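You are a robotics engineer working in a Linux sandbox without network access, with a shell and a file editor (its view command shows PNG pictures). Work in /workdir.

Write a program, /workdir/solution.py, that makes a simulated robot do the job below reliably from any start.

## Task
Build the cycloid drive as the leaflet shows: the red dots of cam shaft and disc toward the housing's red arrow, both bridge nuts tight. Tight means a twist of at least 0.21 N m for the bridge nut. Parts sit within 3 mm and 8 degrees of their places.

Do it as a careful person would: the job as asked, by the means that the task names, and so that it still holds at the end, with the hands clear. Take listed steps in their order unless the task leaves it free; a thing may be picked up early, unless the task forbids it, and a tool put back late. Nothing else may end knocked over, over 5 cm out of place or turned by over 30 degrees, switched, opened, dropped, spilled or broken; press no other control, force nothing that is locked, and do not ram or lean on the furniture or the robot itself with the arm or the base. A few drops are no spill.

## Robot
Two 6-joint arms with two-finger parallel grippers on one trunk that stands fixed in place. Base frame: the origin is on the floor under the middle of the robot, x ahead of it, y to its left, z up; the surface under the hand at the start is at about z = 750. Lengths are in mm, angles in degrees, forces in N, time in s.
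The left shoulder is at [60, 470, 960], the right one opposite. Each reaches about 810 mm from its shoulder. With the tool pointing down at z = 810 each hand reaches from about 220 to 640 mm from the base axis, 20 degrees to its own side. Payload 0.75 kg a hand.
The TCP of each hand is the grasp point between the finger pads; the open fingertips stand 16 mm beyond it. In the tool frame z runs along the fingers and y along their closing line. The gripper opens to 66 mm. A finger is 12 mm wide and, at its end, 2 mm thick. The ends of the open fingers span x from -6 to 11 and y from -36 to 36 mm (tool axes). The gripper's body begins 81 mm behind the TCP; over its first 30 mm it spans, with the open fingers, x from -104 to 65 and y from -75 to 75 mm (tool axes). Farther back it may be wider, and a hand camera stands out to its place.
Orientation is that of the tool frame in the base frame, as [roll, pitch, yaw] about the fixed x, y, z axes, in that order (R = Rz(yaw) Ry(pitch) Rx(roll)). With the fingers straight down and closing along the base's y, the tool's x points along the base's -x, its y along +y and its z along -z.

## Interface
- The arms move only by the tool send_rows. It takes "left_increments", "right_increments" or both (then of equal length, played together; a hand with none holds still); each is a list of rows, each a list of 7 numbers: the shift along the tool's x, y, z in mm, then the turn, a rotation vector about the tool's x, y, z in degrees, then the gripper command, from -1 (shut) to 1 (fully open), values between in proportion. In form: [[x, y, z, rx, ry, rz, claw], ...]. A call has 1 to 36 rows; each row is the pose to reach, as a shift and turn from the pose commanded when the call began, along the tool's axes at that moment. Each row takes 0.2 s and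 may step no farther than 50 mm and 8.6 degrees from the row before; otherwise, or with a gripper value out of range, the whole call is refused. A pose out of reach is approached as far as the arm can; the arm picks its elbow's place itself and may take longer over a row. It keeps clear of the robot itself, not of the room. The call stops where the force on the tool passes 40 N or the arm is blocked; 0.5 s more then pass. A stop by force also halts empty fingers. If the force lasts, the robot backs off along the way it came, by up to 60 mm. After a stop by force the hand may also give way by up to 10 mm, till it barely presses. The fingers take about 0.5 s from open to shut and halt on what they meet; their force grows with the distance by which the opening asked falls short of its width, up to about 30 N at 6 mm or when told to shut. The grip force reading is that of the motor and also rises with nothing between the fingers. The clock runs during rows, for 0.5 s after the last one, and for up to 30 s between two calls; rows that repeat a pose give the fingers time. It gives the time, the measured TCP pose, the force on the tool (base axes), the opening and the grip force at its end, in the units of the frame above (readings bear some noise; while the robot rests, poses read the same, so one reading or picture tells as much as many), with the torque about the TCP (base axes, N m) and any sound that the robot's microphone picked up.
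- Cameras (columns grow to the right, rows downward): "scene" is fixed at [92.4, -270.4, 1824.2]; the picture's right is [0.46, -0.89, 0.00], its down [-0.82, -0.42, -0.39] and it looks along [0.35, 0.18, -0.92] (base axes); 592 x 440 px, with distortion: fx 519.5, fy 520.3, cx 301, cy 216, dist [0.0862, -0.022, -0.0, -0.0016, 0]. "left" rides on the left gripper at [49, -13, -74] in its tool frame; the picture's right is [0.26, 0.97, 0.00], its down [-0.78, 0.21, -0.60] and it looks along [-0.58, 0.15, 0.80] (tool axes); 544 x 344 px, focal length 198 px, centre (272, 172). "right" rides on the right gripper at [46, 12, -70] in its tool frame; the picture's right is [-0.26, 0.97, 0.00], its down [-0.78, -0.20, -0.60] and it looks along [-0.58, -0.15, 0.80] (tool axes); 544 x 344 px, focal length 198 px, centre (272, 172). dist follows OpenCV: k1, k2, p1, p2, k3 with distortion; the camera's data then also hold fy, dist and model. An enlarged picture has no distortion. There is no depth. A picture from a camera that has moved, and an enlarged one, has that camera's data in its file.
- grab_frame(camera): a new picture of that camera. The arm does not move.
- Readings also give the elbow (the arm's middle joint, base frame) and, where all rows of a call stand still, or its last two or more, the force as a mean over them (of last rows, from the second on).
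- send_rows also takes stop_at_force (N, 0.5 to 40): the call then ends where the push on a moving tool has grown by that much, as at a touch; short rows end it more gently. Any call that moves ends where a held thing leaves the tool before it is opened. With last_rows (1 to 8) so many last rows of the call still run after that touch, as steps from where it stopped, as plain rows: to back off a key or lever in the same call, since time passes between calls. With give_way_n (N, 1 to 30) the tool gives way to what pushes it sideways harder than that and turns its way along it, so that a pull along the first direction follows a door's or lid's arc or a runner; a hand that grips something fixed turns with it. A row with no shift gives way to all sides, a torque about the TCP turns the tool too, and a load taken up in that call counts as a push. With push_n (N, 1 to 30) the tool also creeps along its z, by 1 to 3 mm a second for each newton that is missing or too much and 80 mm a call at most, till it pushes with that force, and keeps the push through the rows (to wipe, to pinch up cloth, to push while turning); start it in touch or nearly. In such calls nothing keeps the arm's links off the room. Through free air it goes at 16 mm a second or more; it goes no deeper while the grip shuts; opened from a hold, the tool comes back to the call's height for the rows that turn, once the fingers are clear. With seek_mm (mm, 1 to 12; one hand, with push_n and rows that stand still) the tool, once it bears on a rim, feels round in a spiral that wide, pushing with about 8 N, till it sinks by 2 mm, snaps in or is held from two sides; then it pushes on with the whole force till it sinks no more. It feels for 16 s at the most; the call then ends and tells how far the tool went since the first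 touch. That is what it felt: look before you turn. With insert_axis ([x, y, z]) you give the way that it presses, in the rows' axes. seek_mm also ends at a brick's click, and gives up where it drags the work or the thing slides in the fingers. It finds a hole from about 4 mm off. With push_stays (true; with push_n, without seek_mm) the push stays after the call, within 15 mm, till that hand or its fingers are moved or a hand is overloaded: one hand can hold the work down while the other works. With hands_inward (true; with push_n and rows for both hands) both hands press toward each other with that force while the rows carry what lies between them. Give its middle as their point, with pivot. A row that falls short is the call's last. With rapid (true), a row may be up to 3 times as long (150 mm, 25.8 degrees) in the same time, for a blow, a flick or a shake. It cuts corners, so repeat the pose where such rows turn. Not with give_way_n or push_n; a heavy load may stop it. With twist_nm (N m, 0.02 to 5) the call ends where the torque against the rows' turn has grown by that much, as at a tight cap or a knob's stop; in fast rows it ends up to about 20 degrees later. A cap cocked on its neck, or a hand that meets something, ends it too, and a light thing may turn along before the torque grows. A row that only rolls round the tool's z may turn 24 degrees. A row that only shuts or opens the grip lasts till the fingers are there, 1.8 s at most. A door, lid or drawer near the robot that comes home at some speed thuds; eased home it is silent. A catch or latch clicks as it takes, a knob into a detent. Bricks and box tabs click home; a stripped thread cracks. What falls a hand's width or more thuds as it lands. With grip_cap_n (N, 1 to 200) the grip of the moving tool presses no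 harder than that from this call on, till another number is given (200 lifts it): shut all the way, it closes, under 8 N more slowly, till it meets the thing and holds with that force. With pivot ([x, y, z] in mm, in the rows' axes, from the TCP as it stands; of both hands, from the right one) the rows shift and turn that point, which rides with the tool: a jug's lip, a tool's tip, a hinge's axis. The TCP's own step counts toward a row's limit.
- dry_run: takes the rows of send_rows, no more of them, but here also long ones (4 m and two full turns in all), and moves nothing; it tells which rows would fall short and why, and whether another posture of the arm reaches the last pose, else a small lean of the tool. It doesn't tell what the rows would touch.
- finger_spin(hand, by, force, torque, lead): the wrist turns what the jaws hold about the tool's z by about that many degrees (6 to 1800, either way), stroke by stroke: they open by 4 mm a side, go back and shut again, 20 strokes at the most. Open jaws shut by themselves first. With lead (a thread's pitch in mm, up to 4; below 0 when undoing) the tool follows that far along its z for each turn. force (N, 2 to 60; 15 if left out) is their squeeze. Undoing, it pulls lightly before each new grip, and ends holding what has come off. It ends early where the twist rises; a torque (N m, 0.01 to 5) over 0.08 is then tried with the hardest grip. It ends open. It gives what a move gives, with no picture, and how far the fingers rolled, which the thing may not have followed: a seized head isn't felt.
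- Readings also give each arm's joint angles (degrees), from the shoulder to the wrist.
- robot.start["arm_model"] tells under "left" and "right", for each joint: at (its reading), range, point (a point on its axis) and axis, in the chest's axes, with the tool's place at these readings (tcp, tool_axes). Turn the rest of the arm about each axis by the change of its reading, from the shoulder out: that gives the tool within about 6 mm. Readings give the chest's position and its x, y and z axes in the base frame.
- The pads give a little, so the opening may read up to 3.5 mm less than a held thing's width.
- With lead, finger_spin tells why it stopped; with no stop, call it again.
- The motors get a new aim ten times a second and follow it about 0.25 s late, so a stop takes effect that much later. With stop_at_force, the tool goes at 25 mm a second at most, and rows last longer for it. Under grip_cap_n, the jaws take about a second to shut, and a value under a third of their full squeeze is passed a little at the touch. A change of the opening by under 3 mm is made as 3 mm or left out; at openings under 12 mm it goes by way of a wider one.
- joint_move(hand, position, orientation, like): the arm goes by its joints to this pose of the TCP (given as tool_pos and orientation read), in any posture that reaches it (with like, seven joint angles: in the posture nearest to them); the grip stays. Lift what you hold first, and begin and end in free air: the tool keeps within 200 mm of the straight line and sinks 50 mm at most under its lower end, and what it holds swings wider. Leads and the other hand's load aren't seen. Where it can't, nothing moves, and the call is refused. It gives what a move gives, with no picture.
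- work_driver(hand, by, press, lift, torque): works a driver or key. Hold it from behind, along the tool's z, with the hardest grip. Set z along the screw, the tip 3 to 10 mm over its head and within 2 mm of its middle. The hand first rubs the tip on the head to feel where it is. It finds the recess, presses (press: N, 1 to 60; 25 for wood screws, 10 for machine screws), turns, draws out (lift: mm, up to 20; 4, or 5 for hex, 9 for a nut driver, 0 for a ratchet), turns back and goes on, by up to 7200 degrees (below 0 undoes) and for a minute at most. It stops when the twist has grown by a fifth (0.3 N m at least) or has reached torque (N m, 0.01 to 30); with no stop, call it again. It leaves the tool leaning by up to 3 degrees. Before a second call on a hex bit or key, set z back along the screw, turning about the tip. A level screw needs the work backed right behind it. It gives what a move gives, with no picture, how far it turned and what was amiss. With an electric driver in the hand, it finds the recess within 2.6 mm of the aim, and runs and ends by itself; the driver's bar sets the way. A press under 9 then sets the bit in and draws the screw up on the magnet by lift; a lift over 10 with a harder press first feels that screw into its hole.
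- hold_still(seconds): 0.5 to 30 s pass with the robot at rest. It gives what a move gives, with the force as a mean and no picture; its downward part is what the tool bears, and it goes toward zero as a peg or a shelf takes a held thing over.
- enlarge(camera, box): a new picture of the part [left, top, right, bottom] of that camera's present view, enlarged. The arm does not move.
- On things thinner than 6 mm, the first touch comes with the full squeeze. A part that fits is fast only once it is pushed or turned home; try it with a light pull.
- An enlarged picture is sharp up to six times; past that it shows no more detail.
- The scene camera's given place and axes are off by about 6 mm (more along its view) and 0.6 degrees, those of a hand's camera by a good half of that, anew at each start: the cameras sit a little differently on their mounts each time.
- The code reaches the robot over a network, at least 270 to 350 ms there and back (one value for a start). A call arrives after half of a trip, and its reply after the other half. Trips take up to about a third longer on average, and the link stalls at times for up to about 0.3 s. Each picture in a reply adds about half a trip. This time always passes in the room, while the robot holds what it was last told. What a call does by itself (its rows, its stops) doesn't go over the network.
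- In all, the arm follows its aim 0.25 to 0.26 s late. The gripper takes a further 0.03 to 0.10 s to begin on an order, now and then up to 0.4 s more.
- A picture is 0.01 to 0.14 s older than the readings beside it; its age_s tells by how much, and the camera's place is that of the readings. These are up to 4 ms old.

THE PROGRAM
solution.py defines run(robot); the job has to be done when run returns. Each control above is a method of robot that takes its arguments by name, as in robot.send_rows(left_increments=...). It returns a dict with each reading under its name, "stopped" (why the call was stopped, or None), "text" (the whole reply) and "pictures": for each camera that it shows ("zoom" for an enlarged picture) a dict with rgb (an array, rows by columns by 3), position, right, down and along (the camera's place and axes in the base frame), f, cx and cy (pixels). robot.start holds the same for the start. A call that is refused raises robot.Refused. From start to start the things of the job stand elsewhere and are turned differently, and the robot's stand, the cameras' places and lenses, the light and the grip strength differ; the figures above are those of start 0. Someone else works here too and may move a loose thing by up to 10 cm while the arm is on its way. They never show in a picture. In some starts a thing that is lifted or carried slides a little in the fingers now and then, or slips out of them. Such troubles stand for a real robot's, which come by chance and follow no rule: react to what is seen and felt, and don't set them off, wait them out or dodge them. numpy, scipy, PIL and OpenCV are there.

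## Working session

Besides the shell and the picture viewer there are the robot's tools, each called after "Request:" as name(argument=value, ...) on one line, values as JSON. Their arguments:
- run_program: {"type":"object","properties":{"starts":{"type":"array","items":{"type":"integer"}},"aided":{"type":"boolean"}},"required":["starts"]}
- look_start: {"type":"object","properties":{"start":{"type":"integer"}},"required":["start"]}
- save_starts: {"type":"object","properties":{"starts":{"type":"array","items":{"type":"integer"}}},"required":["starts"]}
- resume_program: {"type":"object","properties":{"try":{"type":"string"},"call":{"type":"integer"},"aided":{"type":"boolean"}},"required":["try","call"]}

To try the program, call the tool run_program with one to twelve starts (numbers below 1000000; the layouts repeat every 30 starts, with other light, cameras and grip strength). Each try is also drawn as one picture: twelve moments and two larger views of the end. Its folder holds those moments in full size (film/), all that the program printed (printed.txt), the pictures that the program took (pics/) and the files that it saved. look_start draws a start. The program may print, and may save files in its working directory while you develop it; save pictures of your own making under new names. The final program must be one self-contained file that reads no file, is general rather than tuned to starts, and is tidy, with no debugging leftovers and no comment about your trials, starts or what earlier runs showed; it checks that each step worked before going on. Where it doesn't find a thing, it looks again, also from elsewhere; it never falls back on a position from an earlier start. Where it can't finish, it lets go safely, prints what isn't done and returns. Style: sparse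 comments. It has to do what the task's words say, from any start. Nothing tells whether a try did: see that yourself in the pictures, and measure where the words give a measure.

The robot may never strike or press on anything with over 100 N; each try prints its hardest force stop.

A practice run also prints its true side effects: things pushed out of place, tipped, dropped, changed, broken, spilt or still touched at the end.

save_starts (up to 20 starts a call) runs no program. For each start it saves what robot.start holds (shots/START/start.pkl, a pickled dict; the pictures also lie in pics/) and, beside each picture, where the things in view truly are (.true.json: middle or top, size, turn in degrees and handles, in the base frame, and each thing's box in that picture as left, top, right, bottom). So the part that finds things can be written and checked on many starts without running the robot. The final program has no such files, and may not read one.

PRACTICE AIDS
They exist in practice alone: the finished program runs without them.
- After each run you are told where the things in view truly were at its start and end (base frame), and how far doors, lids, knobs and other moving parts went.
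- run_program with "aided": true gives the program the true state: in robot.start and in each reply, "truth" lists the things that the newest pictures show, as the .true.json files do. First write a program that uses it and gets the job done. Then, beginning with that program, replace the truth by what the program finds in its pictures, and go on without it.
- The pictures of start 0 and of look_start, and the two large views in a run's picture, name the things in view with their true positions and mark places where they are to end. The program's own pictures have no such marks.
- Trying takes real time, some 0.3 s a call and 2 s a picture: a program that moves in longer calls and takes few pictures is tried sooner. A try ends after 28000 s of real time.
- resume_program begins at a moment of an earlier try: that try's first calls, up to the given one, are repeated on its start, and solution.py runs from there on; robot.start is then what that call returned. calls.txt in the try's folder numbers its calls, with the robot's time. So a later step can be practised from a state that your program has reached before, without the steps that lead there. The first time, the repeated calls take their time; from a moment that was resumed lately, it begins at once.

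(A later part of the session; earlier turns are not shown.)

```bash
cd /workdir && cat src/60_bench.py src/70_plan.py
```

```text
# ---------------------------------------------------------------- what is on the table

KIT = {BRIDGE: 1, DISC: 1, FLANGE: 1, NUT: 2, BUSH: 1, STAND: 1, SHAFT: 1, PIN: 9}


class Unfinished(Exception):
    """The job can't go on."""


class Bench:
    """Where everything is, and the looking that it takes to know it.

    Loose things have poses in the room, fitted ones in the housing's frame.
    """

    def __init__(self, robot):
        self.arms = [Arm(robot, "left"), Arm(robot, "right")]
        self.busy = None
        self.housing, self.mats, self.loose, self.fitted = None, [], [], []
        self.sightings, self.rails, self.extent = [], [], None

    def assembly(self, pose=None, without=None):
        pose = self.housing.pose if pose is None else pose
        return [Thing(part.kind, pose @ part.pose) for part in self.fitted if part is not without]

    def things(self, without=None):
        fixed = [self.housing] + self.assembly(without=without) if self.housing else []
        return fixed + [thing for thing in self.loose if thing is not without]

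    def bodies(self, without=None):
        return [(mat.shape, shift(-1.5 * Z) @ mat.pose) for mat in self.mats] + [t.body for t in self.things(without)]

    def ground(self):
        return Terrain([thing.body for thing in self.mats + [self.housing]])

    def terrain(self, without=None):
        if self.extent is None:
            return Terrain([], 505)
        corners = np.concatenate([self.extent] + [thing.corners for thing in self.mats + self.things()])
        low, high = self.extent = np.array([corners.min(0), corners.max(0)])
        bodies = [mat.body for mat in self.mats] + self.rails + self.bodies(without)
        return Terrain(bodies, high[0] + 15, (low[1] - 90, high[1] + 90))

    def nearest(self, point):
        return min(self.arms, key=lambda arm: norm(point - arm.linkage.shoulder))

    def rest_joints(self, arm):
        return arm.joints_for(compose(pointing_down(0.0, 0.0), np.array([320, 480 * arm.sign, 985])))

    def use(self, arm):
        """Makes way for this arm by parking the other."""
        if self.busy not in (None, arm):
            travel(self.busy, self.terrain(), self.rest_joints(self.busy))
        self.busy = arm

    def face(self, arm, point, distance, bearing, slant):
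        """Brings the camera before the point, if it can. The bearing counts from the arm's own direction."""
        self.use(arm)
        if not arm.load:
            arm.set_opening(FULL_OPENING)
        terrain, way = self.terrain(), slanted(heading(point - arm.linkage.shoulder) + bearing * DEG, slant * DEG)
        joints = viewpoint(arm, terrain, point, distance, way)
        if joints is not None:
            with contextlib.suppress(Stopped):
                travel(arm, terrain, joints)
                return True
        return False

    def look(self, arm, point, distance, bearing, slant, reach):
        """A view of what is within reach of the point, or None."""
        return arm.picture(box_around(point, reach)) if self.face(arm, point, distance, bearing, slant) else None

    def sweep(self, area, bearings):
        """Views that together show the area once from each bearing."""
        views, points = [], ground_points(*area, 20) + Z * MAT_HEIGHT
        owners = np.array([self.nearest(point).sign for point in points])
        for arm in sorted(self.arms, key=lambda other: other is not self.busy):
            for bearing in bearings:
                left = points[owners == arm.sign]
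                while len(left):
                    near = np.linalg.norm(left[:, None] - left, axis=2) < 100
                    if near.sum(1).max() < 6:
                        break
                    gain = near @ near.sum(1) ** -1.0 - np.linalg.norm(left - arm.tool[:3, 3], axis=1) / 2000
                    centre = left[near[gain.argmax()]].mean(0)
                    view = self.look(arm, centre, 260, bearing, 25, 85)
                    done = np.linalg.norm(left - centre, axis=1) <= np.linalg.norm(left - centre, axis=1).min() + 30
                    if view:
                        views.append(view)
                        done |= view.shows(left, border=25) & view.shows(left + Z * 40, border=15)
                    left = left[~done]
        return views

    def calibrate_camera(self, arm):
        for point in (320, 480), (380, 400), (300, 300):
            self.look(arm, np.array([point[0], point[1] * arm.sign, TABLE]), 300, 0, 10, 200)
            arm.open_to(40)
            fit = search_fingers(arm.picture(carry(arm.tool, box_around(np.zeros(3), 34, -12, TIP))))
            if fit and fit.score > 0.45:
                self.sightings.append(Sighting(fit, None, (0.3, 0.2 * DEG)))
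                adjust(self.sightings)
                return

    def find_housing(self):
        points = ground_points(*WORKSPACE + 60, 120) + Z * PLATE
        for point in sorted(points, key=lambda p: norm(p - [370, -70, TABLE])):
            view = self.look(self.nearest(point), point, 290, 0, 10, 110)
            fit = view and search_housing(view, point, 130)
            if fit and fit.score > 0.55 and fit.share > 0.4:
                self.housing = Thing(HOUSING, upright(fit.pose, TABLE))
                self.sightings.append(Sighting(fit, self.housing, (0.5, 0.15 * DEG)))
                adjust(self.sightings)
                return
        raise Unfinished("the housing was not found")

    def calibrate_arm(self, arm):
        """Learns the arm's errors from views of the housing from all around."""
        count = 0
        for bearing, slant, distance in ((0, 20, 240), (70, 30, 190), (140, 25, 190), (-140, 25, 190),
                                         (-70, 40, 190), (0, 50, 200), (0, 5, 160)):
            centre = self.housing.pose[:3, 3] + Z * PLATE
            view = self.look(arm, centre, distance, bearing, slant, 65 if count else 90)
            fit = view and search_housing(view, centre, 60 if count < 3 else 24)
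            if fit and fit.score > 0.55 and fit.share > 0.4:
                self.sightings.append(Sighting(fit, self.housing, (0.5, 0.15 * DEG)))
                adjust(self.sightings)
                count += 1
        return count >= 4

    def survey(self):
        for arm in self.arms:
            arm.jump(self.rest_joints(arm))
        for arm in self.arms:
            self.calibrate_camera(arm)
        self.find_housing()
        for arm in self.arms[::-1]:
            if not self.calibrate_arm(arm):
                self.find_housing()
                self.calibrate_arm(arm)
        views = self.sweep(WORKSPACE, (50, -50))
        self.mats = search_mats(views)
        for mat in self.mats:
            for view in views:
                if view.shows(carry(mat.pose, mat.shape.points)).mean() > 0.15:
                    sharpen(mat, view, [self.housing.body], 5, (1.5, 0.3 * DEG))
            mat.pose = upright(mat.pose, TABLE)
        for kind in KIT:
            self.collect(kind, views, WORKSPACE, TABLE + MAT_HEIGHT + 1)
        self.extent = self.housing.corners

    def sight_housing(self, arm, reach):
        """The housing's pose as the arm's camera sees it from where it is; None if it has been moved."""
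        view = arm.picture(box_around(self.housing.pose[:3, 3] + Z * PLATE, reach))
        seen = Thing(HOUSING, self.housing.pose, np.array([3, 3, 0.8]), np.array([0.3, 0.3, 1.5]) * DEG)
        if sharpen(seen, view, [part.body for part in self.assembly()], 7, least=0.5).score <= 0.5:
            return self.follow_housing(arm)
        self.housing.pose = upright(seen.pose, TABLE)
        return seen.pose

    def follow_housing(self, arm):
        was = self.housing.pose
        for bearing in (0, 70, -70, 140):
            view = self.look(arm, was[:3, 3] + Z * PLATE, 280, bearing, 20, 170)
            if not view:
                continue
            found, fits = [], []
            for pose in (was @ turn(Z * yaw) for yaw in np.arange(-60, 61, 4) * DEG):
                found += match(view, HOUSING.shape, [pose], grid(120, 3), 3, [p.body for p in self.assembly(pose)])
            for _, pose in sorted(found, key=lambda item: -item[0])[:6]:
                seen = Thing(HOUSING, pose, np.array([5, 5, 1]), np.array([0.3, 0.3, 4]) * DEG)
                fits.append(sharpen(seen, view, [part.body for part in self.assembly(pose)], 6))
            best = max(fits, key=lambda fit: fit.score * min(1, 4 * fit.share), default=None)
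            if best and best.score > 0.55 and best.share > 0.15:
                self.housing.pose = upright(best.pose, TABLE)
                return
        raise Unfinished("the housing was lost from sight")

    def missing(self, kind):
        held = [arm.load for arm in self.arms if arm.load]
        return KIT[kind] - sum(thing.kind is kind for thing in self.loose + self.fitted + held)

    def collect(self, kind, views, area, ceiling):
        """Adds the missing parts of a kind that these views show, with a closer look where in doubt."""
        ground, count = self.ground(), self.missing(kind)
        for thing in search_parts(kind, count, views, ground, self.things(), area, ceiling)[:count + 2]:
            plain = thing.score > 0.62 and ground.height(thing.middle) <= TABLE + MAT_HEIGHT + 1
            if self.missing(kind) and thing.score > 0.38 and (plain or self.study(thing)):
                settle(thing, ground)
                self.loose.append(thing)

    def study(self, thing):
        """Looks closely from two sides, and tells whether the thing is there."""
        arm, others, kind = self.nearest(thing.middle), self.bodies(thing), thing.kind
        views = []
        for bearing in (60, -60, 0, 130):
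            view = len(views) < 2 and self.look(arm, thing.middle, 170, bearing, 30, kind.span / 2 + 8)
            if view and view.shows(thing.corners, others).mean() > 0.6:
                views.append(view)
        if not views or scrutinise(thing, views, others) < 0.48:
            return False
        settle(thing, self.ground())
        if kind is FLANGE:
            views = [self.look(arm, thing.pose[:3, 3] + Z * 15, 220, bearing, 62, 42) for bearing in (-45, 0, 45)]
            align_flange(thing, [view for view in views if view], others)
        return True

    def search_near(self, kind, point):
        area = np.array([np.maximum(point[:2] - 135, WORKSPACE[0] - 30), np.minimum(point[:2] + 135, WORKSPACE[1] + 70)])
        self.collect(kind, self.sweep(area, (45, -45)), area, TABLE + PLATE + 1)

    def search(self, kind):
        count = self.missing(kind)
        for area, bearings in ((WORKSPACE + [[0], [50]], (100, 0)), (WORKSPACE, (-100, 30))):
            self.collect(kind, self.sweep(area, bearings), area, TABLE + PLATE + 1)
            if self.missing(kind) < count:
                return
        raise Unfinished(f"a {kind.name} was not found")

    def free_spots(self, thing):
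        """Level places with room to put the thing down, well within the part of the table that is in use."""
        terrain, room = self.terrain(thing), int(thing.kind.span / 2 + 18)
        corners = np.concatenate([other.corners[:, :2] for other in self.mats + [self.housing]])
        planes, points = ConvexHull(corners).equations, ground_points(*WORKSPACE, 10)
        points[:, 2] = terrain.height(points)
        rim = points[:, None] + polar(room - 6, np.arange(12) * np.pi / 6)
        points = points[((points[:, :2] @ planes[:, :2].T + planes[:, 2]).max(1) < -15)
                        & (terrain.height(points, room) - terrain.height(rim).min(1) < 1)
                        & (points[:, 2] < TABLE + MAT_HEIGHT + 1)]
        spots = []
        while len(points) and len(spots) < 24:
            spots.append(points[np.linalg.norm(points - self.housing.pose[:3, 3], axis=1).argmin()])
            points = points[np.linalg.norm(points - spots[-1], axis=1) > 45]
        return spots


# ---------------------------------------------------------------- choosing grips

TILTS = np.array([0, 7, -7, 14, -14, 21, -21, 30, -30, 38, -38, 45, -45, 52, -52, 70, -70, 90, -90]) * DEG
SPINS = np.arange(24) * 15 * DEG
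SNUG, ROOMY = 7.0, 16.0
NOTCH = 7.5 * DEG


def holds(kind, phase=0.0):
    """Tool poses in the part's frame that hold it, by tilt and spin."""
    tilts = TILTS[np.abs(TILTS) < (91 if kind.rolls else 31) * DEG, None]
    axes = pointing_down(phase + SPINS, tilts)
    pad = np.zeros((len(tilts), 1, 3, 1))
    pad[..., 0, 0] = 1.2 if kind is NUT else PAD_X
    pad[..., 2, 0] = TIP - np.interp(np.abs(tilts), (45 * DEG, 90 * DEG), (0.7, 3.5))
    return compose(axes, Z * kind.level - (axes @ pad)[..., 0])


def tilt_of(holds):
    return np.arccos(np.clip(-holds[..., 2, 2], -1, 1))


def strain(arm, terrain, tools, width, rise):
    """How ill each tool pose suits the arm and the room; infinite where it can't be taken from rise above."""
    joints = arm.joints_for(tools)
    leeway = np.minimum(arm.leeway(joints), arm.leeway(arm.joints_for(shift(Z * rise) @ tools)) + 3 * DEG)
    cost, good = np.full(leeway.shape, np.inf), (leeway > 0) & (tilt_of(tools) < 56 * DEG)
    tools, joints, leeway = tools[good], joints[good], leeway[good]
    snug, roomy, body = (terrain.headroom(tools, points, margin) for points, margin in (
        (finger_points(width + SNUG), 1), (finger_points(width + ROOMY), 4), (BODY_POINTS, 12)))
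    cost[good] = (np.where((snug > 0.3) & (body > 4), 0, np.inf) + 3 * (roomy < 0.3) + 2 * (body < 14)
                  + 2 * np.maximum(1 - leeway / (8 * DEG), 0) + (tilt_of(tools) / (35 * DEG)) ** 2
                  + (36 * DEG / joints[:, 2]) ** 3 + np.abs(joints[:, 3]) / (90 * DEG)
                  + np.abs(joints[:, 5]) / (240 * DEG))
    for failure in arm.failures:
        cost[good] += 3 * ((np.linalg.norm(tools[:, :3, 3] - failure[:3, 3], axis=1) < 20)
                           & ((tools[:, :3, :3] * failure[:3, :3]).sum((1, 2)) > 1 + 2 * np.cos(25 * DEG)))
    return cost


def best_turn(terrain, thing, angle, arms, grips):
    """The arm and the hold that turn the thing well toward that angle in one grip, and the turns on the way."""
    turns = np.array([turn(Z * spin) for spin in np.linspace(0, angle, int(abs(angle) / NOTCH) + 2)])
    repeats, options = (len(turns) - 1) / np.arange(1, len(turns)), []
    for rank, arm in enumerate(arms):
        cost = strain(arm, terrain, thing.pose @ turns[:, None] @ grips, thing.kind.width, 25)
        cost = np.maximum.accumulate(cost)[1:] + (tilt_of(grips) / (12 * DEG)) ** 2 + 4 * repeats[:, None] + rank
        last, hold = np.unravel_index(cost.argmin(), cost.shape)
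        options.append((cost.min(), arm, grips[hold], turns[:last + 2]))
    cost, *best = min(options, key=lambda item: item[0])
    if cost == np.inf:
        raise Unfinished(f"no grip can turn the {thing.kind.name}")
    return best


class Seat:
    """A part's final pose in the housing's frame, and the heights above it at which the part meets others."""

    def __init__(self, position, yaw, gates):
        self.pose, self.gates = standing(position + Z * PLATE, yaw), gates


class Plan:
    """The least strain with which each grip brings a part to a seat, by way of stops where it is put down."""

    def __init__(self, bench, thing, seats, detours):
        self.bench, self.kind, self.terrain = bench, thing.kind, bench.terrain(thing)
        kind, up = thing.kind, thing.pose[2, :3]
        self.holds = holds(kind, heading(up) if kind is SHAFT and norm(up[:2]) > 0.5 else 0.0)
        self.rise, self.housing = max([seat.gates[0] for seat in seats], default=0) + 14, bench.housing.pose
        stops = [(self.housing @ seat.pose, 0, seat) for seat in seats]
        if detours:
            spots = bench.free_spots(thing)
            stops += [(shift(spot), 25 if kind is SHAFT else 4, None) for spot in spots]
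            if kind.rolls and (abs(up[2]) < 0.7 or not seats):
                flat = turn(Y * np.pi / 2) @ shift(-kind.middle)
                flat = shift(-Z * carry(flat, kind.corners)[:, 2].min()) @ flat
                stops += [(standing(spot, yaw) @ flat, 8, None) for spot in spots[::3] for yaw in SPINS[::3]]
        nodes = []
        for pose, fee, seat in stops:
            table = self.table(self.terrain, pose, self.rise if seat else 20)
            if seat and kind is NUT:
                table = np.max([np.roll(table, k, -1) for k in range(6)], 0)
            for k, spin in enumerate(SPINS):
                wrong = abs(wrap(spin, kind.period)) if kind.period else 0
                value = np.inf if not seat else 0 if wrong < DEG else 3 + wrong if kind is SHAFT else np.inf
                if not seat or value < np.inf:
                    nodes.append((pose @ turn(Z * spin), np.roll(table, -k, -1), fee, value, seat))
        self.poses, costs, self.fees, self.values, self.seats = (np.array(column) for column in zip(*nodes))
        self.seated = np.array([seat is not None for seat in self.seats])
        awkward = self.seated[:, None, None, None] * (tilt_of(self.holds) / kind.slant) ** 2
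        for _ in range(3 if detours else 1):
            self.onward = (costs + awkward + (self.fees + self.values)[:, None, None, None]).min(0)
            self.values = np.where(self.seated, self.values, (costs + self.onward).min((1, 2, 3)))

    def table(self, terrain, pose, rise):
        cost = np.array([strain(arm, terrain, pose @ self.holds, self.kind.width, rise) for arm in self.bench.arms])
        if self.kind is BRIDGE:
            cost[..., np.abs(np.cos(SPINS)) > 0.01] = np.inf
        return cost

    def best_grip(self, thing):
        """The cost, the arm and the hold for picking the thing up, and the thing's pose with the end up that suits."""
        terrain, poses, options = self.bench.terrain(thing), [thing.pose], []
        if self.kind.reversible:
            poses.append(thing.pose @ shift(2 * self.kind.middle) @ turn(X * np.pi))
        for pose in poses:
            if self.kind.reversible and abs(pose[2, 2]) < 0.7:
                pose = pose @ turn(Z * heading(pose[2, :3]))
            cost = self.table(terrain, pose, 20) + self.onward
            side, *hold = np.unravel_index(cost.argmin(), cost.shape)
            options.append((cost.min(), self.bench.arms[side], self.holds[tuple(hold)], pose))
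        return min(options, key=lambda item: item[0])

    def best_stop(self, arm):
        """Where to take what the arm holds: the cost, a pose, and its seat if it is one."""
        hold = inverse(arm.load.pose)
        cost = self.fees + self.seated * (tilt_of(hold) / self.kind.slant) ** 2 + np.minimum(
            self.values, np.where(self.seated, np.inf, 100))
        for which, rise in ((self.seated, self.rise), (~self.seated, 20)):
            cost[which] += strain(arm, self.terrain, self.poses[which] @ hold, self.kind.width, rise)
        return cost.min(), self.poses[cost.argmin()], self.seats[cost.argmin()]
```

```bash
cd /workdir && cat src/80_job.py src/90_run.py
```

```text
# ---------------------------------------------------------------- handling parts

RETRIES = np.r_[np.zeros((2, 3)), polar(1.0, np.arange(3) * 120 * DEG)]
THREAD, PITCH, STROKE = 6.0, 1.0, -300 * DEG
SNUG_TWIST, TIGHT_TWIST = 0.12, 0.32


class Slipped(Exception):
    """The part is no longer held as it was."""


def sits(part, pose):
    return pose is not None and norm(pose[:3, 3] - part.pose[:3, 3]) < 2.8 and lean(pose) < 6 * DEG


class Hands:
    """The moves that pick up, put down, insert and turn parts."""

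    def __init__(self, robot):
        self.bench = Bench(robot)
        self.lost, self.origin = {}, None

    def descend(self, arm, pose, point, rises):
        """Lowers a point of the tool to these heights above where the pose has it, and gives the last miss."""
        arm.go([raised(arm, pose, rises[0])], 12)
        return [arm.steer(shift(Z * rise) @ pose, point) for rise in rises[1:]][-1]

    def grip(self, arm, thing, hold, part=None):
        """Shuts the fingers on a loose thing, or on a fitted part, where a last look shows it. Gives its pose."""
        bench, kind, part = self.bench, thing.kind, part or thing
        bench.use(arm)
        tool, pad = thing.pose @ hold, carry(inverse(hold), Z * kind.level)
        roomy = bench.terrain(part).headroom(tool, finger_points(kind.width + ROOMY), 3) > 0.3
        arm.set_opening(kind.width + (ROOMY if roomy else SNUG))
        over = thing.corners[:, 2].max() - carry(tool, finger_points(kind.width))[:, 2].min()
        arm.failures.append(tool)
        travel(arm, bench.terrain(), raised(arm, tool, over + 20))
        seen = Thing(kind, thing.pose, np.array([4, 4, 1.5]), np.array([1.5, 1.5, 3]) * DEG)
        fit = sharpen(seen, arm.picture(box_around(thing.middle, kind.span / 2 + 9)), bench.bodies(part), 9)
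        if fit.score < 0.45 or norm(seen.middle - thing.middle) > 9:
            return None
        for _ in range(3):
            miss = self.descend(arm, seen.pose @ hold, pad, (max(over + 3, 14), 6, 1))
            if norm(miss) > 1.5:
                miss = arm.steer(seen.pose @ hold, pad)
            if norm(miss) < 2.5:
                break
        if norm(miss) < 4.5:
            arm.open_to(0)
        if not kind.width - 4.5 < arm.opening < kind.width + 2.5:
            self.release(arm, kind.width + (ROOMY if roomy else SNUG))
            return None
        arm.failures.pop()
        return seen.pose

    def release(self, arm, opening):
        arm.open_to(opening)
        arm.load = None
        arm.go([raised(arm, arm.tool, 15), raised(arm, arm.tool, 42)], (8, 20))

    def pick(self, arm, thing, hold):
        pose = self.grip(arm, thing, hold)
        self.bench.loose.remove(thing)
        if pose is None:
            self.lost[thing.kind] = thing.middle
            return
        arm.load = Thing(thing.kind, inverse(arm.tool) @ pose)
        arm.load.pose = shift(-Y * carry(arm.load.pose, Z * thing.kind.level)) @ arm.load.pose
        self.origin = thing.middle
        if thing.kind is BRIDGE:
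            self.bench.rails.append((Shape().slab(32, 60, -RAILS, 0), thing.pose))

    def feel(self, arm):
        """Makes sure that the fingers still hold their part."""
        if arm.opening < arm.load.kind.width - 4.5:
            self.lost[arm.load.kind], arm.load = (arm.tool[:3, 3] + self.origin) / 2, None
            raise Slipped

    def inspect(self, arm, others=()):
        """Measures how the part lies in the fingers. Tells whether that is as thought, or None if it isn't seen."""
        self.feel(arm)
        load, was = arm.load, arm.load.pose
        box = box_around(load.middle, min(load.kind.span / 2, 45) + 2, -12, 12)
        view = arm.picture(carry(arm.tool, box)).seen_from(arm.mount)
        view.screens = [(finger_solids(load.kind.width + 1), inverse(arm.mount))]
        fit = fit_held(load, view, [(shape, inverse(arm.tool) @ pose) for shape, pose in others])
        if fit and fit.score > 0.48:
            load.pose = fit.pose
            return norm(load.pose[:3, 3] - was[:3, 3]) < 4 and norm(load.pose[:3, 2] - was[:3, 2]) < 4 * DEG

    def held_as_thought(self, arm):
        verdict = self.inspect(arm)
        if verdict is None:
            raise Slipped
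        return verdict

    def height(self, arm, target):
        """How far the held part is above the target."""
        self.feel(arm)
        return (arm.tool @ arm.load.pose)[2, 3] - target[2, 3]

    def set_down(self, arm, pose, blind=False):
        bench, load = self.bench, arm.load
        thing = Thing(load.kind, pose)
        settle(thing, bench.ground())
        travel(arm, bench.terrain(), raised(arm, thing.pose @ inverse(load.pose), 25))
        if not blind and not self.held_as_thought(arm):
            return
        self.descend(arm, thing.pose @ inverse(load.pose), load.pose[:3, 3], (12, 4, 0, -3))
        if self.height(arm, thing.pose) > 4 and not blind:
            bench.rails.append((Shape().rod(25, 0, 40), upright(thing.pose, TABLE)))
            raise Slipped
        thing.pose = arm.tool @ load.pose
        settle(thing, bench.ground())
        bench.loose.append(thing)
        self.release(arm, load.kind.width + 22)

    def wiggle(self, arm):
        """Circles the fingertips a little, pressing a little more."""
        angle = np.arange(1, 25) * np.pi / 4
        size, circle = np.sin(angle / 6) * DEG, np.zeros((24, 6))
        circle[:, 1] = np.minimum(angle, 6) * 0.04 * DEG
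        circle[:, 3:] = size[:, None] * np.c_[0.8 * np.cos(angle), 0.8 * np.sin(angle), 2 * np.sin(angle / 2)]
        arm.send(list(arm.aim + circle))

    def enter(self, arm, target, gate, depth=2.5):
        """Brings the held part through a gate above the target. Tells whether it went in."""
        mouth = shift(Z * gate) @ target @ inverse(arm.load.pose)
        arm.go([raised(arm, mouth, 13)], 12)
        arm.line_up(mouth, arm.load.pose[:3, 3])
        arm.sink(self.height(arm, target) - gate + depth + 2)
        if self.height(arm, target) > gate - depth:
            arm.sink(2.5)
        if self.height(arm, target) > gate - depth:
            self.wiggle(arm)
        return self.height(arm, target) < gate - depth

    def press(self, arm, target):
        """Pushes the held part down to the target. Tells whether it got there."""
        tool, rises = target @ inverse(arm.load.pose), np.arange(self.height(arm, target), 0, -6)[1:]
        arm.go([raised(arm, tool, rise) for rise in [*rises, -3]], 3, onward=True)
        if self.height(arm, target) > 2.5:
            arm.steer(shift(Z * -3) @ tool, arm.load.pose[:3, 3])
        if self.height(arm, target) > 2.5:
            self.wiggle(arm)
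        return self.height(arm, target) < 3

    def mesh(self, arm, target):
        """Turns the flange on the shaft bit by bit, till its pins drop into the disc's holes."""
        for spin in sorted(np.arange(-40, 46, 5) * DEG, key=abs)[1:]:
            turned = target @ turn(Z * spin)
            joints = raised(arm, turned @ inverse(arm.load.pose), 11)
            if arm.leeway(joints) > -3 * DEG:
                arm.go([raised(arm, arm.tool, 6), joints], 10)
                if self.press(arm, turned):
                    return True
        return False

    def seat(self, arm, target, seat, housing):
        """Takes the held part through its gates and down to the target. Tells whether it is seen to be there."""
        if not (all(self.enter(arm, target, gate) for gate in seat.gates)
                and (self.press(arm, target) or arm.load.kind is FLANGE and self.mesh(arm, target))):
            return False
        self.inspect(arm, [(HOUSING.shape, housing)] + [part.body for part in self.bench.assembly(housing)])
        return lean(arm.tool @ arm.load.pose) < 7 * DEG and (self.height(arm, target) < 3 or self.press(arm, target))

    def start_thread(self, arm, target, turns):
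        """Turns the held nut onto its stud, and tells whether it then withstands a light pull."""
        self.enter(arm, target, STUD - NUT_LEVEL)
        if self.height(arm, target) < THREAD + 1.8:
            arm.follow(arm.course(shift(Z * (THREAD - 4)) @ target @ turns @ inverse(arm.load.pose)))
        before = self.height(arm, target)
        arm.go([raised(arm, arm.tool, 8)], 4)
        return self.height(arm, target) < min(before + 3, THREAD + 3)

    def insert(self, arm, pose, seat):
        """Takes the held part to this pose in the housing's frame. Gives the housing's pose if it got there."""
        bench, load, kind = self.bench, arm.load, arm.load.kind
        if kind is NUT:
            grips = np.array([turn(Z * spin) for spin in SPINS]) @ inverse(load.pose)
            _, hold, turns = best_turn(bench.terrain(), Thing(NUT, bench.housing.pose @ pose), STROKE, [arm], grips)
            pose = pose @ hold @ load.pose
        arm.failures.append(bench.housing.pose @ pose @ inverse(load.pose))
        for offset in RETRIES:
            tool = bench.housing.pose @ pose @ inverse(load.pose)
            over = CLUTTER + 14 - carry(tool, hull_points(arm))[:, 2].min()
            travel(arm, bench.terrain(), raised(arm, tool, max(over, seat.gates[0] + 25)))
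            if not self.held_as_thought(arm):
                arm.failures.pop()
                return None
            housing = bench.sight_housing(arm, 65 if kind.radius < 20 and kind is not NUT else 90)
            if housing is None:
                arm.failures.pop()
                return None
            target = housing @ shift(offset) @ pose
            if self.start_thread(arm, target, turns) if kind is NUT else self.seat(arm, target, seat, housing):
                arm.failures.pop()
                return housing

    def locate(self, part, housing=None):
        """Where looks show a part that should be in its seat, in the housing's frame; None if they don't."""
        bench, kind, pose = self.bench, part.kind, None
        for bearing in (None, 0, 70, -70):
            arm = bench.busy
            if bearing is not None:
                bench.face(arm, carry(bench.housing.pose, part.middle), 170, bearing, 20)
            if bearing is not None or housing is None:
                housing = bench.sight_housing(arm, 75)
            if housing is None:
                continue
            seen = Thing(kind, housing @ part.pose, np.array([1, 1, 2.5]), np.array([2, 2, 10]) * DEG)
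            others = [(HOUSING.shape, housing)] + [other.body for other in bench.assembly(housing, part)]
            spins = np.outer((0, 12, -12, 24, -24, 36, -36) if kind is SHAFT else (0,), Z * DEG)
            view = arm.picture(box_around(seen.middle, kind.span / 2 + 5))
            if sharpen(seen, view, others, 3, turns=spins).score > (0.58 if kind is PIN else 0.45):
                pose = inverse(housing) @ seen.pose
                if sits(part, pose):
                    part.pose = standing(part.pose[:3, 3], yaw_of(pose))
                    break
        return pose

    def measure(self, part):
        """Corrects a fitted part's turn by a look at it, and tells whether it is in its seat."""
        return sits(part, self.locate(part))

    def grip_to_turn(self, part, angle):
        """Grips a fitted part. Gives the arm, and the tool's poses for turning it toward that angle."""
        bench = self.bench
        for _ in range(4):
            thing = Thing(part.kind, bench.housing.pose @ part.pose)
            arms = sorted(bench.arms, key=lambda arm: arm is not bench.busy)
            arm, hold, turns = best_turn(bench.terrain(part), thing, angle, arms, holds(part.kind).reshape(-1, 4, 4))
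            pose = self.grip(arm, thing, hold, part)
            if pose is not None:
                return arm, upright(pose, thing.pose[2, 3]) @ turns @ hold
            self.measure(part)
        raise Unfinished(f"the fitted {part.kind.name} can't be gripped")

    def twist(self, part, angle):
        """Turns a fitted part about its axis, as far toward that angle as one grip allows."""
        arm, tools = self.grip_to_turn(part, angle)
        motions = tools @ inverse(tools[0])
        arm.follow(arm.course(motions @ arm.tool)[1:])
        part.pose = part.pose @ turn(turn_of(motions[-1]))
        self.release(arm, part.kind.width + SNUG + 2)

    def stroke(self, arm, tools):
        """Turns the held nut on through these poses, in short steps where it bears. Tells whether it is tight."""
        aims, count, peaks = arm.course(tools)[1:], 1, 0
        while len(aims) and peaks < 2:
            arm.follow(aims[:count])
            aims, count = aims[count:], 3 if arm.twist < SNUG_TWIST and not peaks else 1
            peaks += arm.twist > TIGHT_TWIST
        return peaks == 2

    def grip_again(self, arm, tools):
        """Turns the open fingers back round the nut and shuts them. Tells whether they hold it."""
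        arm.follow(arm.course(tools[::-1]))
        if norm(arm.tool[:3, 3] - tools[0, :3, 3]) > 2.5:
            self.descend(arm, tools[0], Z * TIP, (12, 6, 1))
        arm.open_to(0)
        return abs(arm.opening - NUT.width + 1) < 3

    def screw_down(self, nut):
        """Turns a started nut, stroke by stroke, till it is tight."""
        arm, turned, tight = None, 0.0, False
        while not tight and turned < 2 * THREAD:
            if arm is None:
                arm, tools = self.grip_to_turn(nut, STROKE)
            tight, sink = self.stroke(arm, tools), (len(tools) - 1) * NOTCH / (2 * np.pi) * PITCH
            fall = shift(-Z * np.clip(nut.pose[2, 3] - PLATE - NUT_LEVEL, 0, THREAD if tight else sink))
            nut.pose, tools, turned = fall @ nut.pose, fall @ tools, turned + sink
            arm.open_to(NUT.width + 13)
            if tight or turned >= 2 * THREAD or not self.grip_again(arm, tools):
                arm = self.release(arm, NUT.width + 13)
        return tight and self.measure(nut)


# ---------------------------------------------------------------- the job

class Fitter(Hands):
    """The leaflet's steps. Each can be called again, and goes on from where the work stands."""

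    plan = None

    def fitted(self, kind):
        return [part for part in self.bench.fitted if part.kind is kind]

    def fetch(self, kind, seats):
        """Picks up the part of this kind that is easiest to bring to a seat."""
        bench = self.bench
        if kind in self.lost:
            bench.search_near(kind, self.lost.pop(kind))
        if not any(thing.kind is kind for thing in bench.loose):
            bench.search(kind)
        things, ground = [thing for thing in bench.loose if thing.kind is kind], bench.ground()
        things = [thing for thing in things if ground.height(thing.middle) > TABLE + MAT_HEIGHT + 1] or things
        for detours in (False, True):
            self.plan = Plan(bench, min(things, key=lambda thing: abs(thing.pose[2, 2])), seats, detours)
            cost, thing = min(((self.plan.best_grip(thing)[0], thing) for thing in things), key=lambda item: item[0])
            if cost < 7:
                break
        if kind is not PIN or cost == np.inf or abs(thing.pose[2, 2]) < 0.7:
            if not bench.study(thing):
                bench.loose.remove(thing)
                self.lost[kind] = thing.middle
                return
            self.plan = Plan(bench, thing, seats, True)
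        cost, arm, hold, thing.pose = self.plan.best_grip(thing)
        if cost == np.inf:
            raise Unfinished(f"no grip suits a {kind.name}")
        self.pick(arm, thing, hold)

    def replan(self, arm, seats):
        return Plan(self.bench, Thing(arm.load.kind, arm.tool @ arm.load.pose), seats, True)

    def deliver(self, arm, seats):
        """Takes the held part to a seat, or to a spot where it can be gripped better."""
        bench, kind = self.bench, arm.load.kind
        plan, self.plan = self.plan, None
        if plan is None or plan.best_stop(arm)[0] > 9:
            plan = self.replan(arm, seats)
        cost, pose, seat = plan.best_stop(arm)
        if cost == np.inf:
            self.put_aside(arm)
            return
        if seat is None:
            self.set_down(arm, pose)
            return
        part = Thing(kind, inverse(plan.housing) @ pose)
        housing = self.insert(arm, part.pose, seat)
        if housing is None:
            return
        part.pose = standing(seat.pose[:3, 3] + Z * (THREAD - 0.5) * (kind is NUT),
                             yaw_of(inverse(housing) @ arm.tool @ arm.load.pose))
        bench.fitted.append(part)
        self.release(arm, kind.width + SNUG + 2)
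        pose = self.locate(part, housing if kind is PIN else None)
        if not sits(part, pose):
            bench.fitted.remove(part)
            if pose is None:
                self.lost[kind] = carry(housing, part.middle)
            else:
                bench.loose.append(Thing(kind, bench.housing.pose @ pose))

    def install(self, kind, seats):
        """Brings a part of this kind to each of the seats."""
        bench, doubts = self.bench, 0
        for _ in range(24 + 8 * len(seats)):
            free = [seat for seat in seats
                    if all(norm(part.pose[:2, 3] - seat.pose[:2, 3]) > 5 for part in self.fitted(kind))]
            if not free:
                return
            try:
                if not bench.busy.load:
                    self.fetch(kind, free)
                elif doubts > 2:
                    self.put_aside(bench.busy)
                else:
                    self.deliver(bench.busy, free)
            except (Stopped, Slipped):
                doubts += 1
            doubts *= bool(bench.busy.load)
        raise Unfinished(f"a {kind.name} could not be fitted")

    def put_aside(self, arm):
        cost, pose, _ = self.replan(arm, []).best_stop(arm)
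        if cost == np.inf:
            raise Unfinished(f"the {arm.load.kind.name} can't be put down anywhere")
        self.set_down(arm, pose, blind=True)

    def take_off(self, part):
        arm, tools = self.grip_to_turn(part, NOTCH)
        self.bench.fitted.remove(part)
        arm.load = Thing(part.kind, inverse(arm.tool) @ self.bench.housing.pose @ part.pose)
        self.origin = arm.tool[:3, 3]
        self.put_aside(arm)

    def cam_error(self):
        shaft, = self.fitted(SHAFT)
        if not self.measure(shaft):
            raise Unfinished("the cam shaft is not in its place")
        return yaw_of(shaft.pose)

    def point_cam(self, tolerance):
        for attempt in range(8):
            error = self.cam_error()
            if abs(error) < tolerance + attempt * 0.4 * DEG:
                return
            self.twist(*self.fitted(SHAFT), -error)
        raise Unfinished("the cam's dot does not point to the arrow")

    def fit_pins(self):
        self.install(PIN, [Seat(hole - 8 * Z, 0, (8,)) for hole in RING])

    def fit_shaft(self):
        self.install(SHAFT, [Seat(-8.9 * Z, 0, (8.9,))])
        self.point_cam(5 * DEG)

    def fit_bush(self):
        self.install(BUSH, [Seat(ECCENTRIC * X, 0, (46.7, 19.8))])
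        self.point_cam(5 * DEG)

    def fit_disc(self):
        self.install(DISC, [Seat(ECCENTRIC * X, 0, (19.2,))])

    def fit_flange(self):
        for _ in range(4):
            for flange in self.fitted(FLANGE):
                self.take_off(flange)
            self.point_cam(2.5 * DEG)
            self.install(FLANGE, [Seat(2.7 * Z, 0, (26.7,))])
            if abs(self.cam_error()) < 6.5 * DEG:
                return
        raise Unfinished("the cam turns away from the arrow under the flange")

    def fit_bridge(self):
        self.install(BRIDGE, [Seat(BRIDGE_LEVEL * Z, 0, (STUD - BRIDGE_LEVEL,))])

    def fit_nuts(self):
        self.install(NUT, [Seat(post + NUT_LEVEL * Z, 0, (STUD - NUT_LEVEL,)) for post in POSTS])
        first, second = self.fitted(NUT)
        for nut in (second, first, second):
            if not (self.screw_down(nut) or self.screw_down(nut)):
                raise Unfinished("a bridge nut does not get tight")

    def withdraw(self):
        """Puts down what a hand still holds, and clears the work."""
        bench = self.bench
        arm = bench.busy
        with contextlib.suppress(Unfinished, Stopped, Slipped, arm.robot.Refused):
            if arm.load:
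                self.put_aside(arm)
        with contextlib.suppress(Stopped, arm.robot.Refused):
            travel(arm, bench.terrain(), bench.rest_joints(arm))


def run(robot):
    fitter = Fitter(robot)
    steps = [("finding the parts", fitter.bench.survey), ("the ring pins", fitter.fit_pins),
             ("the cam shaft", fitter.fit_shaft), ("the bush", fitter.fit_bush), ("the disc", fitter.fit_disc),
             ("the flange", fitter.fit_flange), ("the bridge", fitter.fit_bridge), ("the nuts", fitter.fit_nuts)]
    stops = 0
    while steps:
        try:
            steps[0][1]()
            steps.pop(0)
        except (Stopped, Slipped, Unfinished, robot.Refused) as trouble:
            stops += 1
            if stops > 4 or isinstance(trouble, Unfinished):
                print(f"Not done: {', '.join(name for name, _ in steps)}; {trouble}.")
                break
    fitter.withdraw()
    if not steps:
        print("The drive is built and both nuts are tight.")
```

```bash
cd /workdir && cat g5.py && cat g3.py && cat off.py && cat ed.py && ls runs | tail -30 && ls runs/024_start1 | head -150 | tr '\n' ' '
```

```text
exec(open('/workdir/g3.py').read().split("if __name__")[0])
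import json
def truth_of(s):
    return json.load(open(glob.glob(f'/workdir/shots/{s}/pics/*scene*.true.json')[0]))
def prescore(kind,pose,views,step,others):
    out=[]; mid=carry(pose,kind.middle)
    for v in views:
        if v.shows(carry(pose,kind.corners[::9]),others).mean()>0.6:
            small=v.coarse(mid,1.8/step); way=tuple(np.rint(6*unit((v.eye-pose[:3,3])@pose[:3,:3])))
            out.append(small.scan(*small.place(rough_outline(kind.shape,way),pose),grid(2.5,0.83)).max())
    return sorted(out)[::-1]
for s,kind in ((5,PIN),(2,PIN),(0,PIN),(10,PIN),(1,PIN),(1,SHAFT),(2,SHAFT)):
    b,views=survey_views(f'024_start{s}'); ground=b.ground(); step=float(np.clip(kind.span/28,1.8,3.5))
    T=truth_of(s); T=T if isinstance(T,list) else T['things']
    ps=[np.array(t['centre']) for t in T if kind.name in t['name'] and t['tilt']>80]
    points=ground_points(*WORKSPACE,step); points[:,2]=ground.height(points); points=points[points[:,2]<759]
    known=[t for t in b.things() if t.kind is not kind or abs(t.pose[2,2])>0.7]; others=[t.body for t in known]+[(m.shape,shift(-1.5*Z)@m.pose) for m in b.mats]
    t0=time.time(); G=[(sc,p,v) for v in views for sc,p in candidates(kind,v,points,step,40)]; t1=time.time()
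    G=[g for g in G if not any(clash(Thing(kind,g[1]),o) for o in known)]; t2=time.time()
    Q=[(prescore(kind,p,views,step,others),sc,p,v) for sc,p,v in G]; t3=time.time()
    val=lambda q:np.mean((q+[0.25,0.25])[:max(2,len(q)-1)])
    Q.sort(key=lambda q:-val(q[0])); U_=[]
    for q in Q:
        m=carry(q[2],kind.middle)
        if sum(norm(m-carry(u[2],kind.middle))<8 for u in U_)<1: U_.append(q)
    print(s,kind.name,len(views),len(G),len(U_),'t',round(t1-t0),round(t2-t1),round(t3-t2),'top',np.round([val(q[0]) for q in U_[:40:4]],2))
    for r,(q,sc,p,v) in enumerate(U_):
        m=carry(p,kind.middle); d=min([m-x for x in ps],key=norm)
        if norm(d)<12 or r<4: print('   ','TRUE' if norm(d)<12 else '    ',r,m.round(),d.round() if norm(d)<12 else '',round(lean(p)/DEG),round(sc,2),np.round(q,2))
exec(open('/workdir/off.py').read())
import re,glob,json
from PIL import Image as PI
sys.path.insert(0,'/workdir'); from montage import montage
def views_of(run,b,lo,hi):
    zooms=sorted(f for f in glob.glob(run+'/pics/*.png') if not f.split('/')[-1].startswith('000')); out=[]; n=0
    for l in open(run+'/calls.txt'):
        w=l.split()
        if w and w[0].isdigit() and w[-1] in('enlarge','grab_frame'):
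            n+=1
            if lo<int(w[0])<=hi:
                f=zooms[n-1]; c=json.load(open(f[:-3]+'json')); lp=lens_pose(c)
                arm=min(b.arms,key=lambda a:abs(a.linkage.joints(lp@inverse(a.given_mount))[0]/DEG+15*a.sign)+1e3*np.isnan(a.linkage.joints(lp@inverse(a.given_mount))).any()+norm(lp[:3,3]-a.linkage.shoulder)/3)
                j=arm.linkage.joints(lp@inverse(arm.given_mount))
                out.append(View(Image(np.array(PI.open(f).convert('RGB'))),c['f'],(c['cx']-.5,c['cy']-.5),arm.pose_at(j)@arm.mount,[(finger_solids(66),inverse(arm.mount))]))
    return out
def survey_views(run):
    f,b=load(run+'/'+sorted(os.listdir('/workdir/runs/'+run),key=lambda s:(not s.startswith('state_f'),len(s),s))[0])
    L=open('/workdir/runs/'+run+'/trace.txt').read()
    lo=int(re.findall(r'#(\d+)   calibrate_arm',L)[-1]); hi=int(re.search(r'#(\d+)   sweep',L).group(1))
    return b,views_of('/workdir/runs/'+run,b,lo,hi)
def crops(views,p,r=30):
    out=[]
    for v in views:
        if v.shows(p[None],border=10)[0]:
            u=v.project(p[None])[0]; h=int(r*v.scale(p)); im=cv2.getRectSubPix(v.rgb,(2*h,2*h),tuple(map(float,u)))
            out.append(cv2.resize(im,(200,200),interpolation=cv2.INTER_CUBIC))
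    return out
if __name__=='__main__':
    ims=[];labs=[]
    for run,ps in (('024_start5',[(314,262,756)]),('024_start2',[(274,174,756),(506,302,759)]),('024_start0',[(321,97,756),(489,285,756)]),('024_start10',[(207,258,756),(210,137,756)]),('024_start1',[(339,375,756),(471,77,759)])):
        b,views=survey_views(run)
        for p in ps:
            c=crops(views,np.array(p,float))[:4]; ims+=c; labs+=[f'{run[4:]} {p}']*len(c)
    montage(ims,7,'/workdir/v/m.png',0.9,labs)
"""offline: restore a state with a fake robot"""
import os,sys
os.makedirs('/tmp/off',exist_ok=True); os.chdir('/tmp/off')
exec(open('/workdir/lib.py').read()); exec(open('/workdir/trace.py').read())
class Fake:
    class Refused(Exception): pass
    def __init__(s): s.start=pickle.load(open('/workdir/shots/0/start.pkl','rb'))
    def hold_still(s,**k): return s.start
def load(path):
    f=Fitter(Fake()); d=restore(f.bench,'/workdir/runs/'+path)
    for a in f.bench.arms: a.joints=d['arms'][a.side]['joints']
    return f,f.bench
def sub(path,old,new,count=1):
    s=open(path).read(); assert s.count(old)>=1,(path,old); assert count==0 or s.count(old)==count,(path,old,s.count(old)); open(path,'w').write(s.replace(old,new))
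def between(path,start,end,new):
    s=open(path).read(); i=s.index(start); j=s.index(end,i+1) if end else len(s); open(path,'w').write(s[:i]+new+s[j:])
G,K,V,A,S,F,R,B,P,J,N=('/workdir/src/'+n+'.py' for n in '10_geometry 20_parts 30_view 40_arm 45_survey 48_find 50_room 60_bench 70_plan 80_job 90_run'.split())
020_start18
021_start18
022_start18
023_start18
024_start0
024_start1
024_start10
024_start11
024_start2
024_start3
024_start4
024_start5
024_start6
024_start7
024_start8
024_start9
025_start2
026_start2
027_start2
027_start3
028_start6
029_start6
030_start6
031_start6
032_start6
032_start8
032_start9
033_start38
033_start39
033_start6
calls.txt end_truth.pkl film film.png k000_study.jpg k001_study.jpg k002_grip.jpg k003_inspect.jpg k004_sight_housing.jpg k005_measure.jpg k006_grip.jpg k007_inspect.jpg k008_sight_housing.jpg k009_measure.jpg k010_grip.jpg k011_inspect.jpg k012_sight_housing.jpg k013_measure.jpg k014_grip.jpg k015_inspect.jpg k016_sight_housing.jpg k017_inspect.jpg k018_sight_housing.jpg k019_measure.jpg k020_grip.jpg k021_inspect.jpg k022_sight_housing.jpg k023_measure.jpg k024_grip.jpg k025_inspect.jpg k026_sight_housing.jpg k027_measure.jpg k028_grip.jpg k029_inspect.jpg k030_sight_housing.jpg k031_measure.jpg k032_grip.jpg k033_inspect.jpg k034_sight_housing.jpg k035_measure.jpg k036_grip.jpg k037_inspect.jpg k038_grip.jpg k039_inspect.jpg k040_sight_housing.jpg k041_measure.jpg k042_study.jpg k043_study.jpg k044_study.jpg k045_study.jpg k046_grip.jpg k047_study.jpg k048_study.jpg k049_study.jpg k050_study.jpg k051_grip.jpg k052_inspect.jpg k053_inspect.jpg k054_inspect.jpg k055_inspect.jpg k056_sight_housing.jpg k057_study.jpg k058_study.jpg k059_study.jpg k060_study.jpg pics printed.txt solution.py state_f156.pkl state_f175.pkl state_f195.pkl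 state_f213.pkl state_f242.pkl state_f260.pkl state_f278.pkl state_f297.pkl state_f316.pkl state_f332.pkl state_f353.pkl state_f486.pkl state_f543.pkl state_pins.pkl trace.txt 
```

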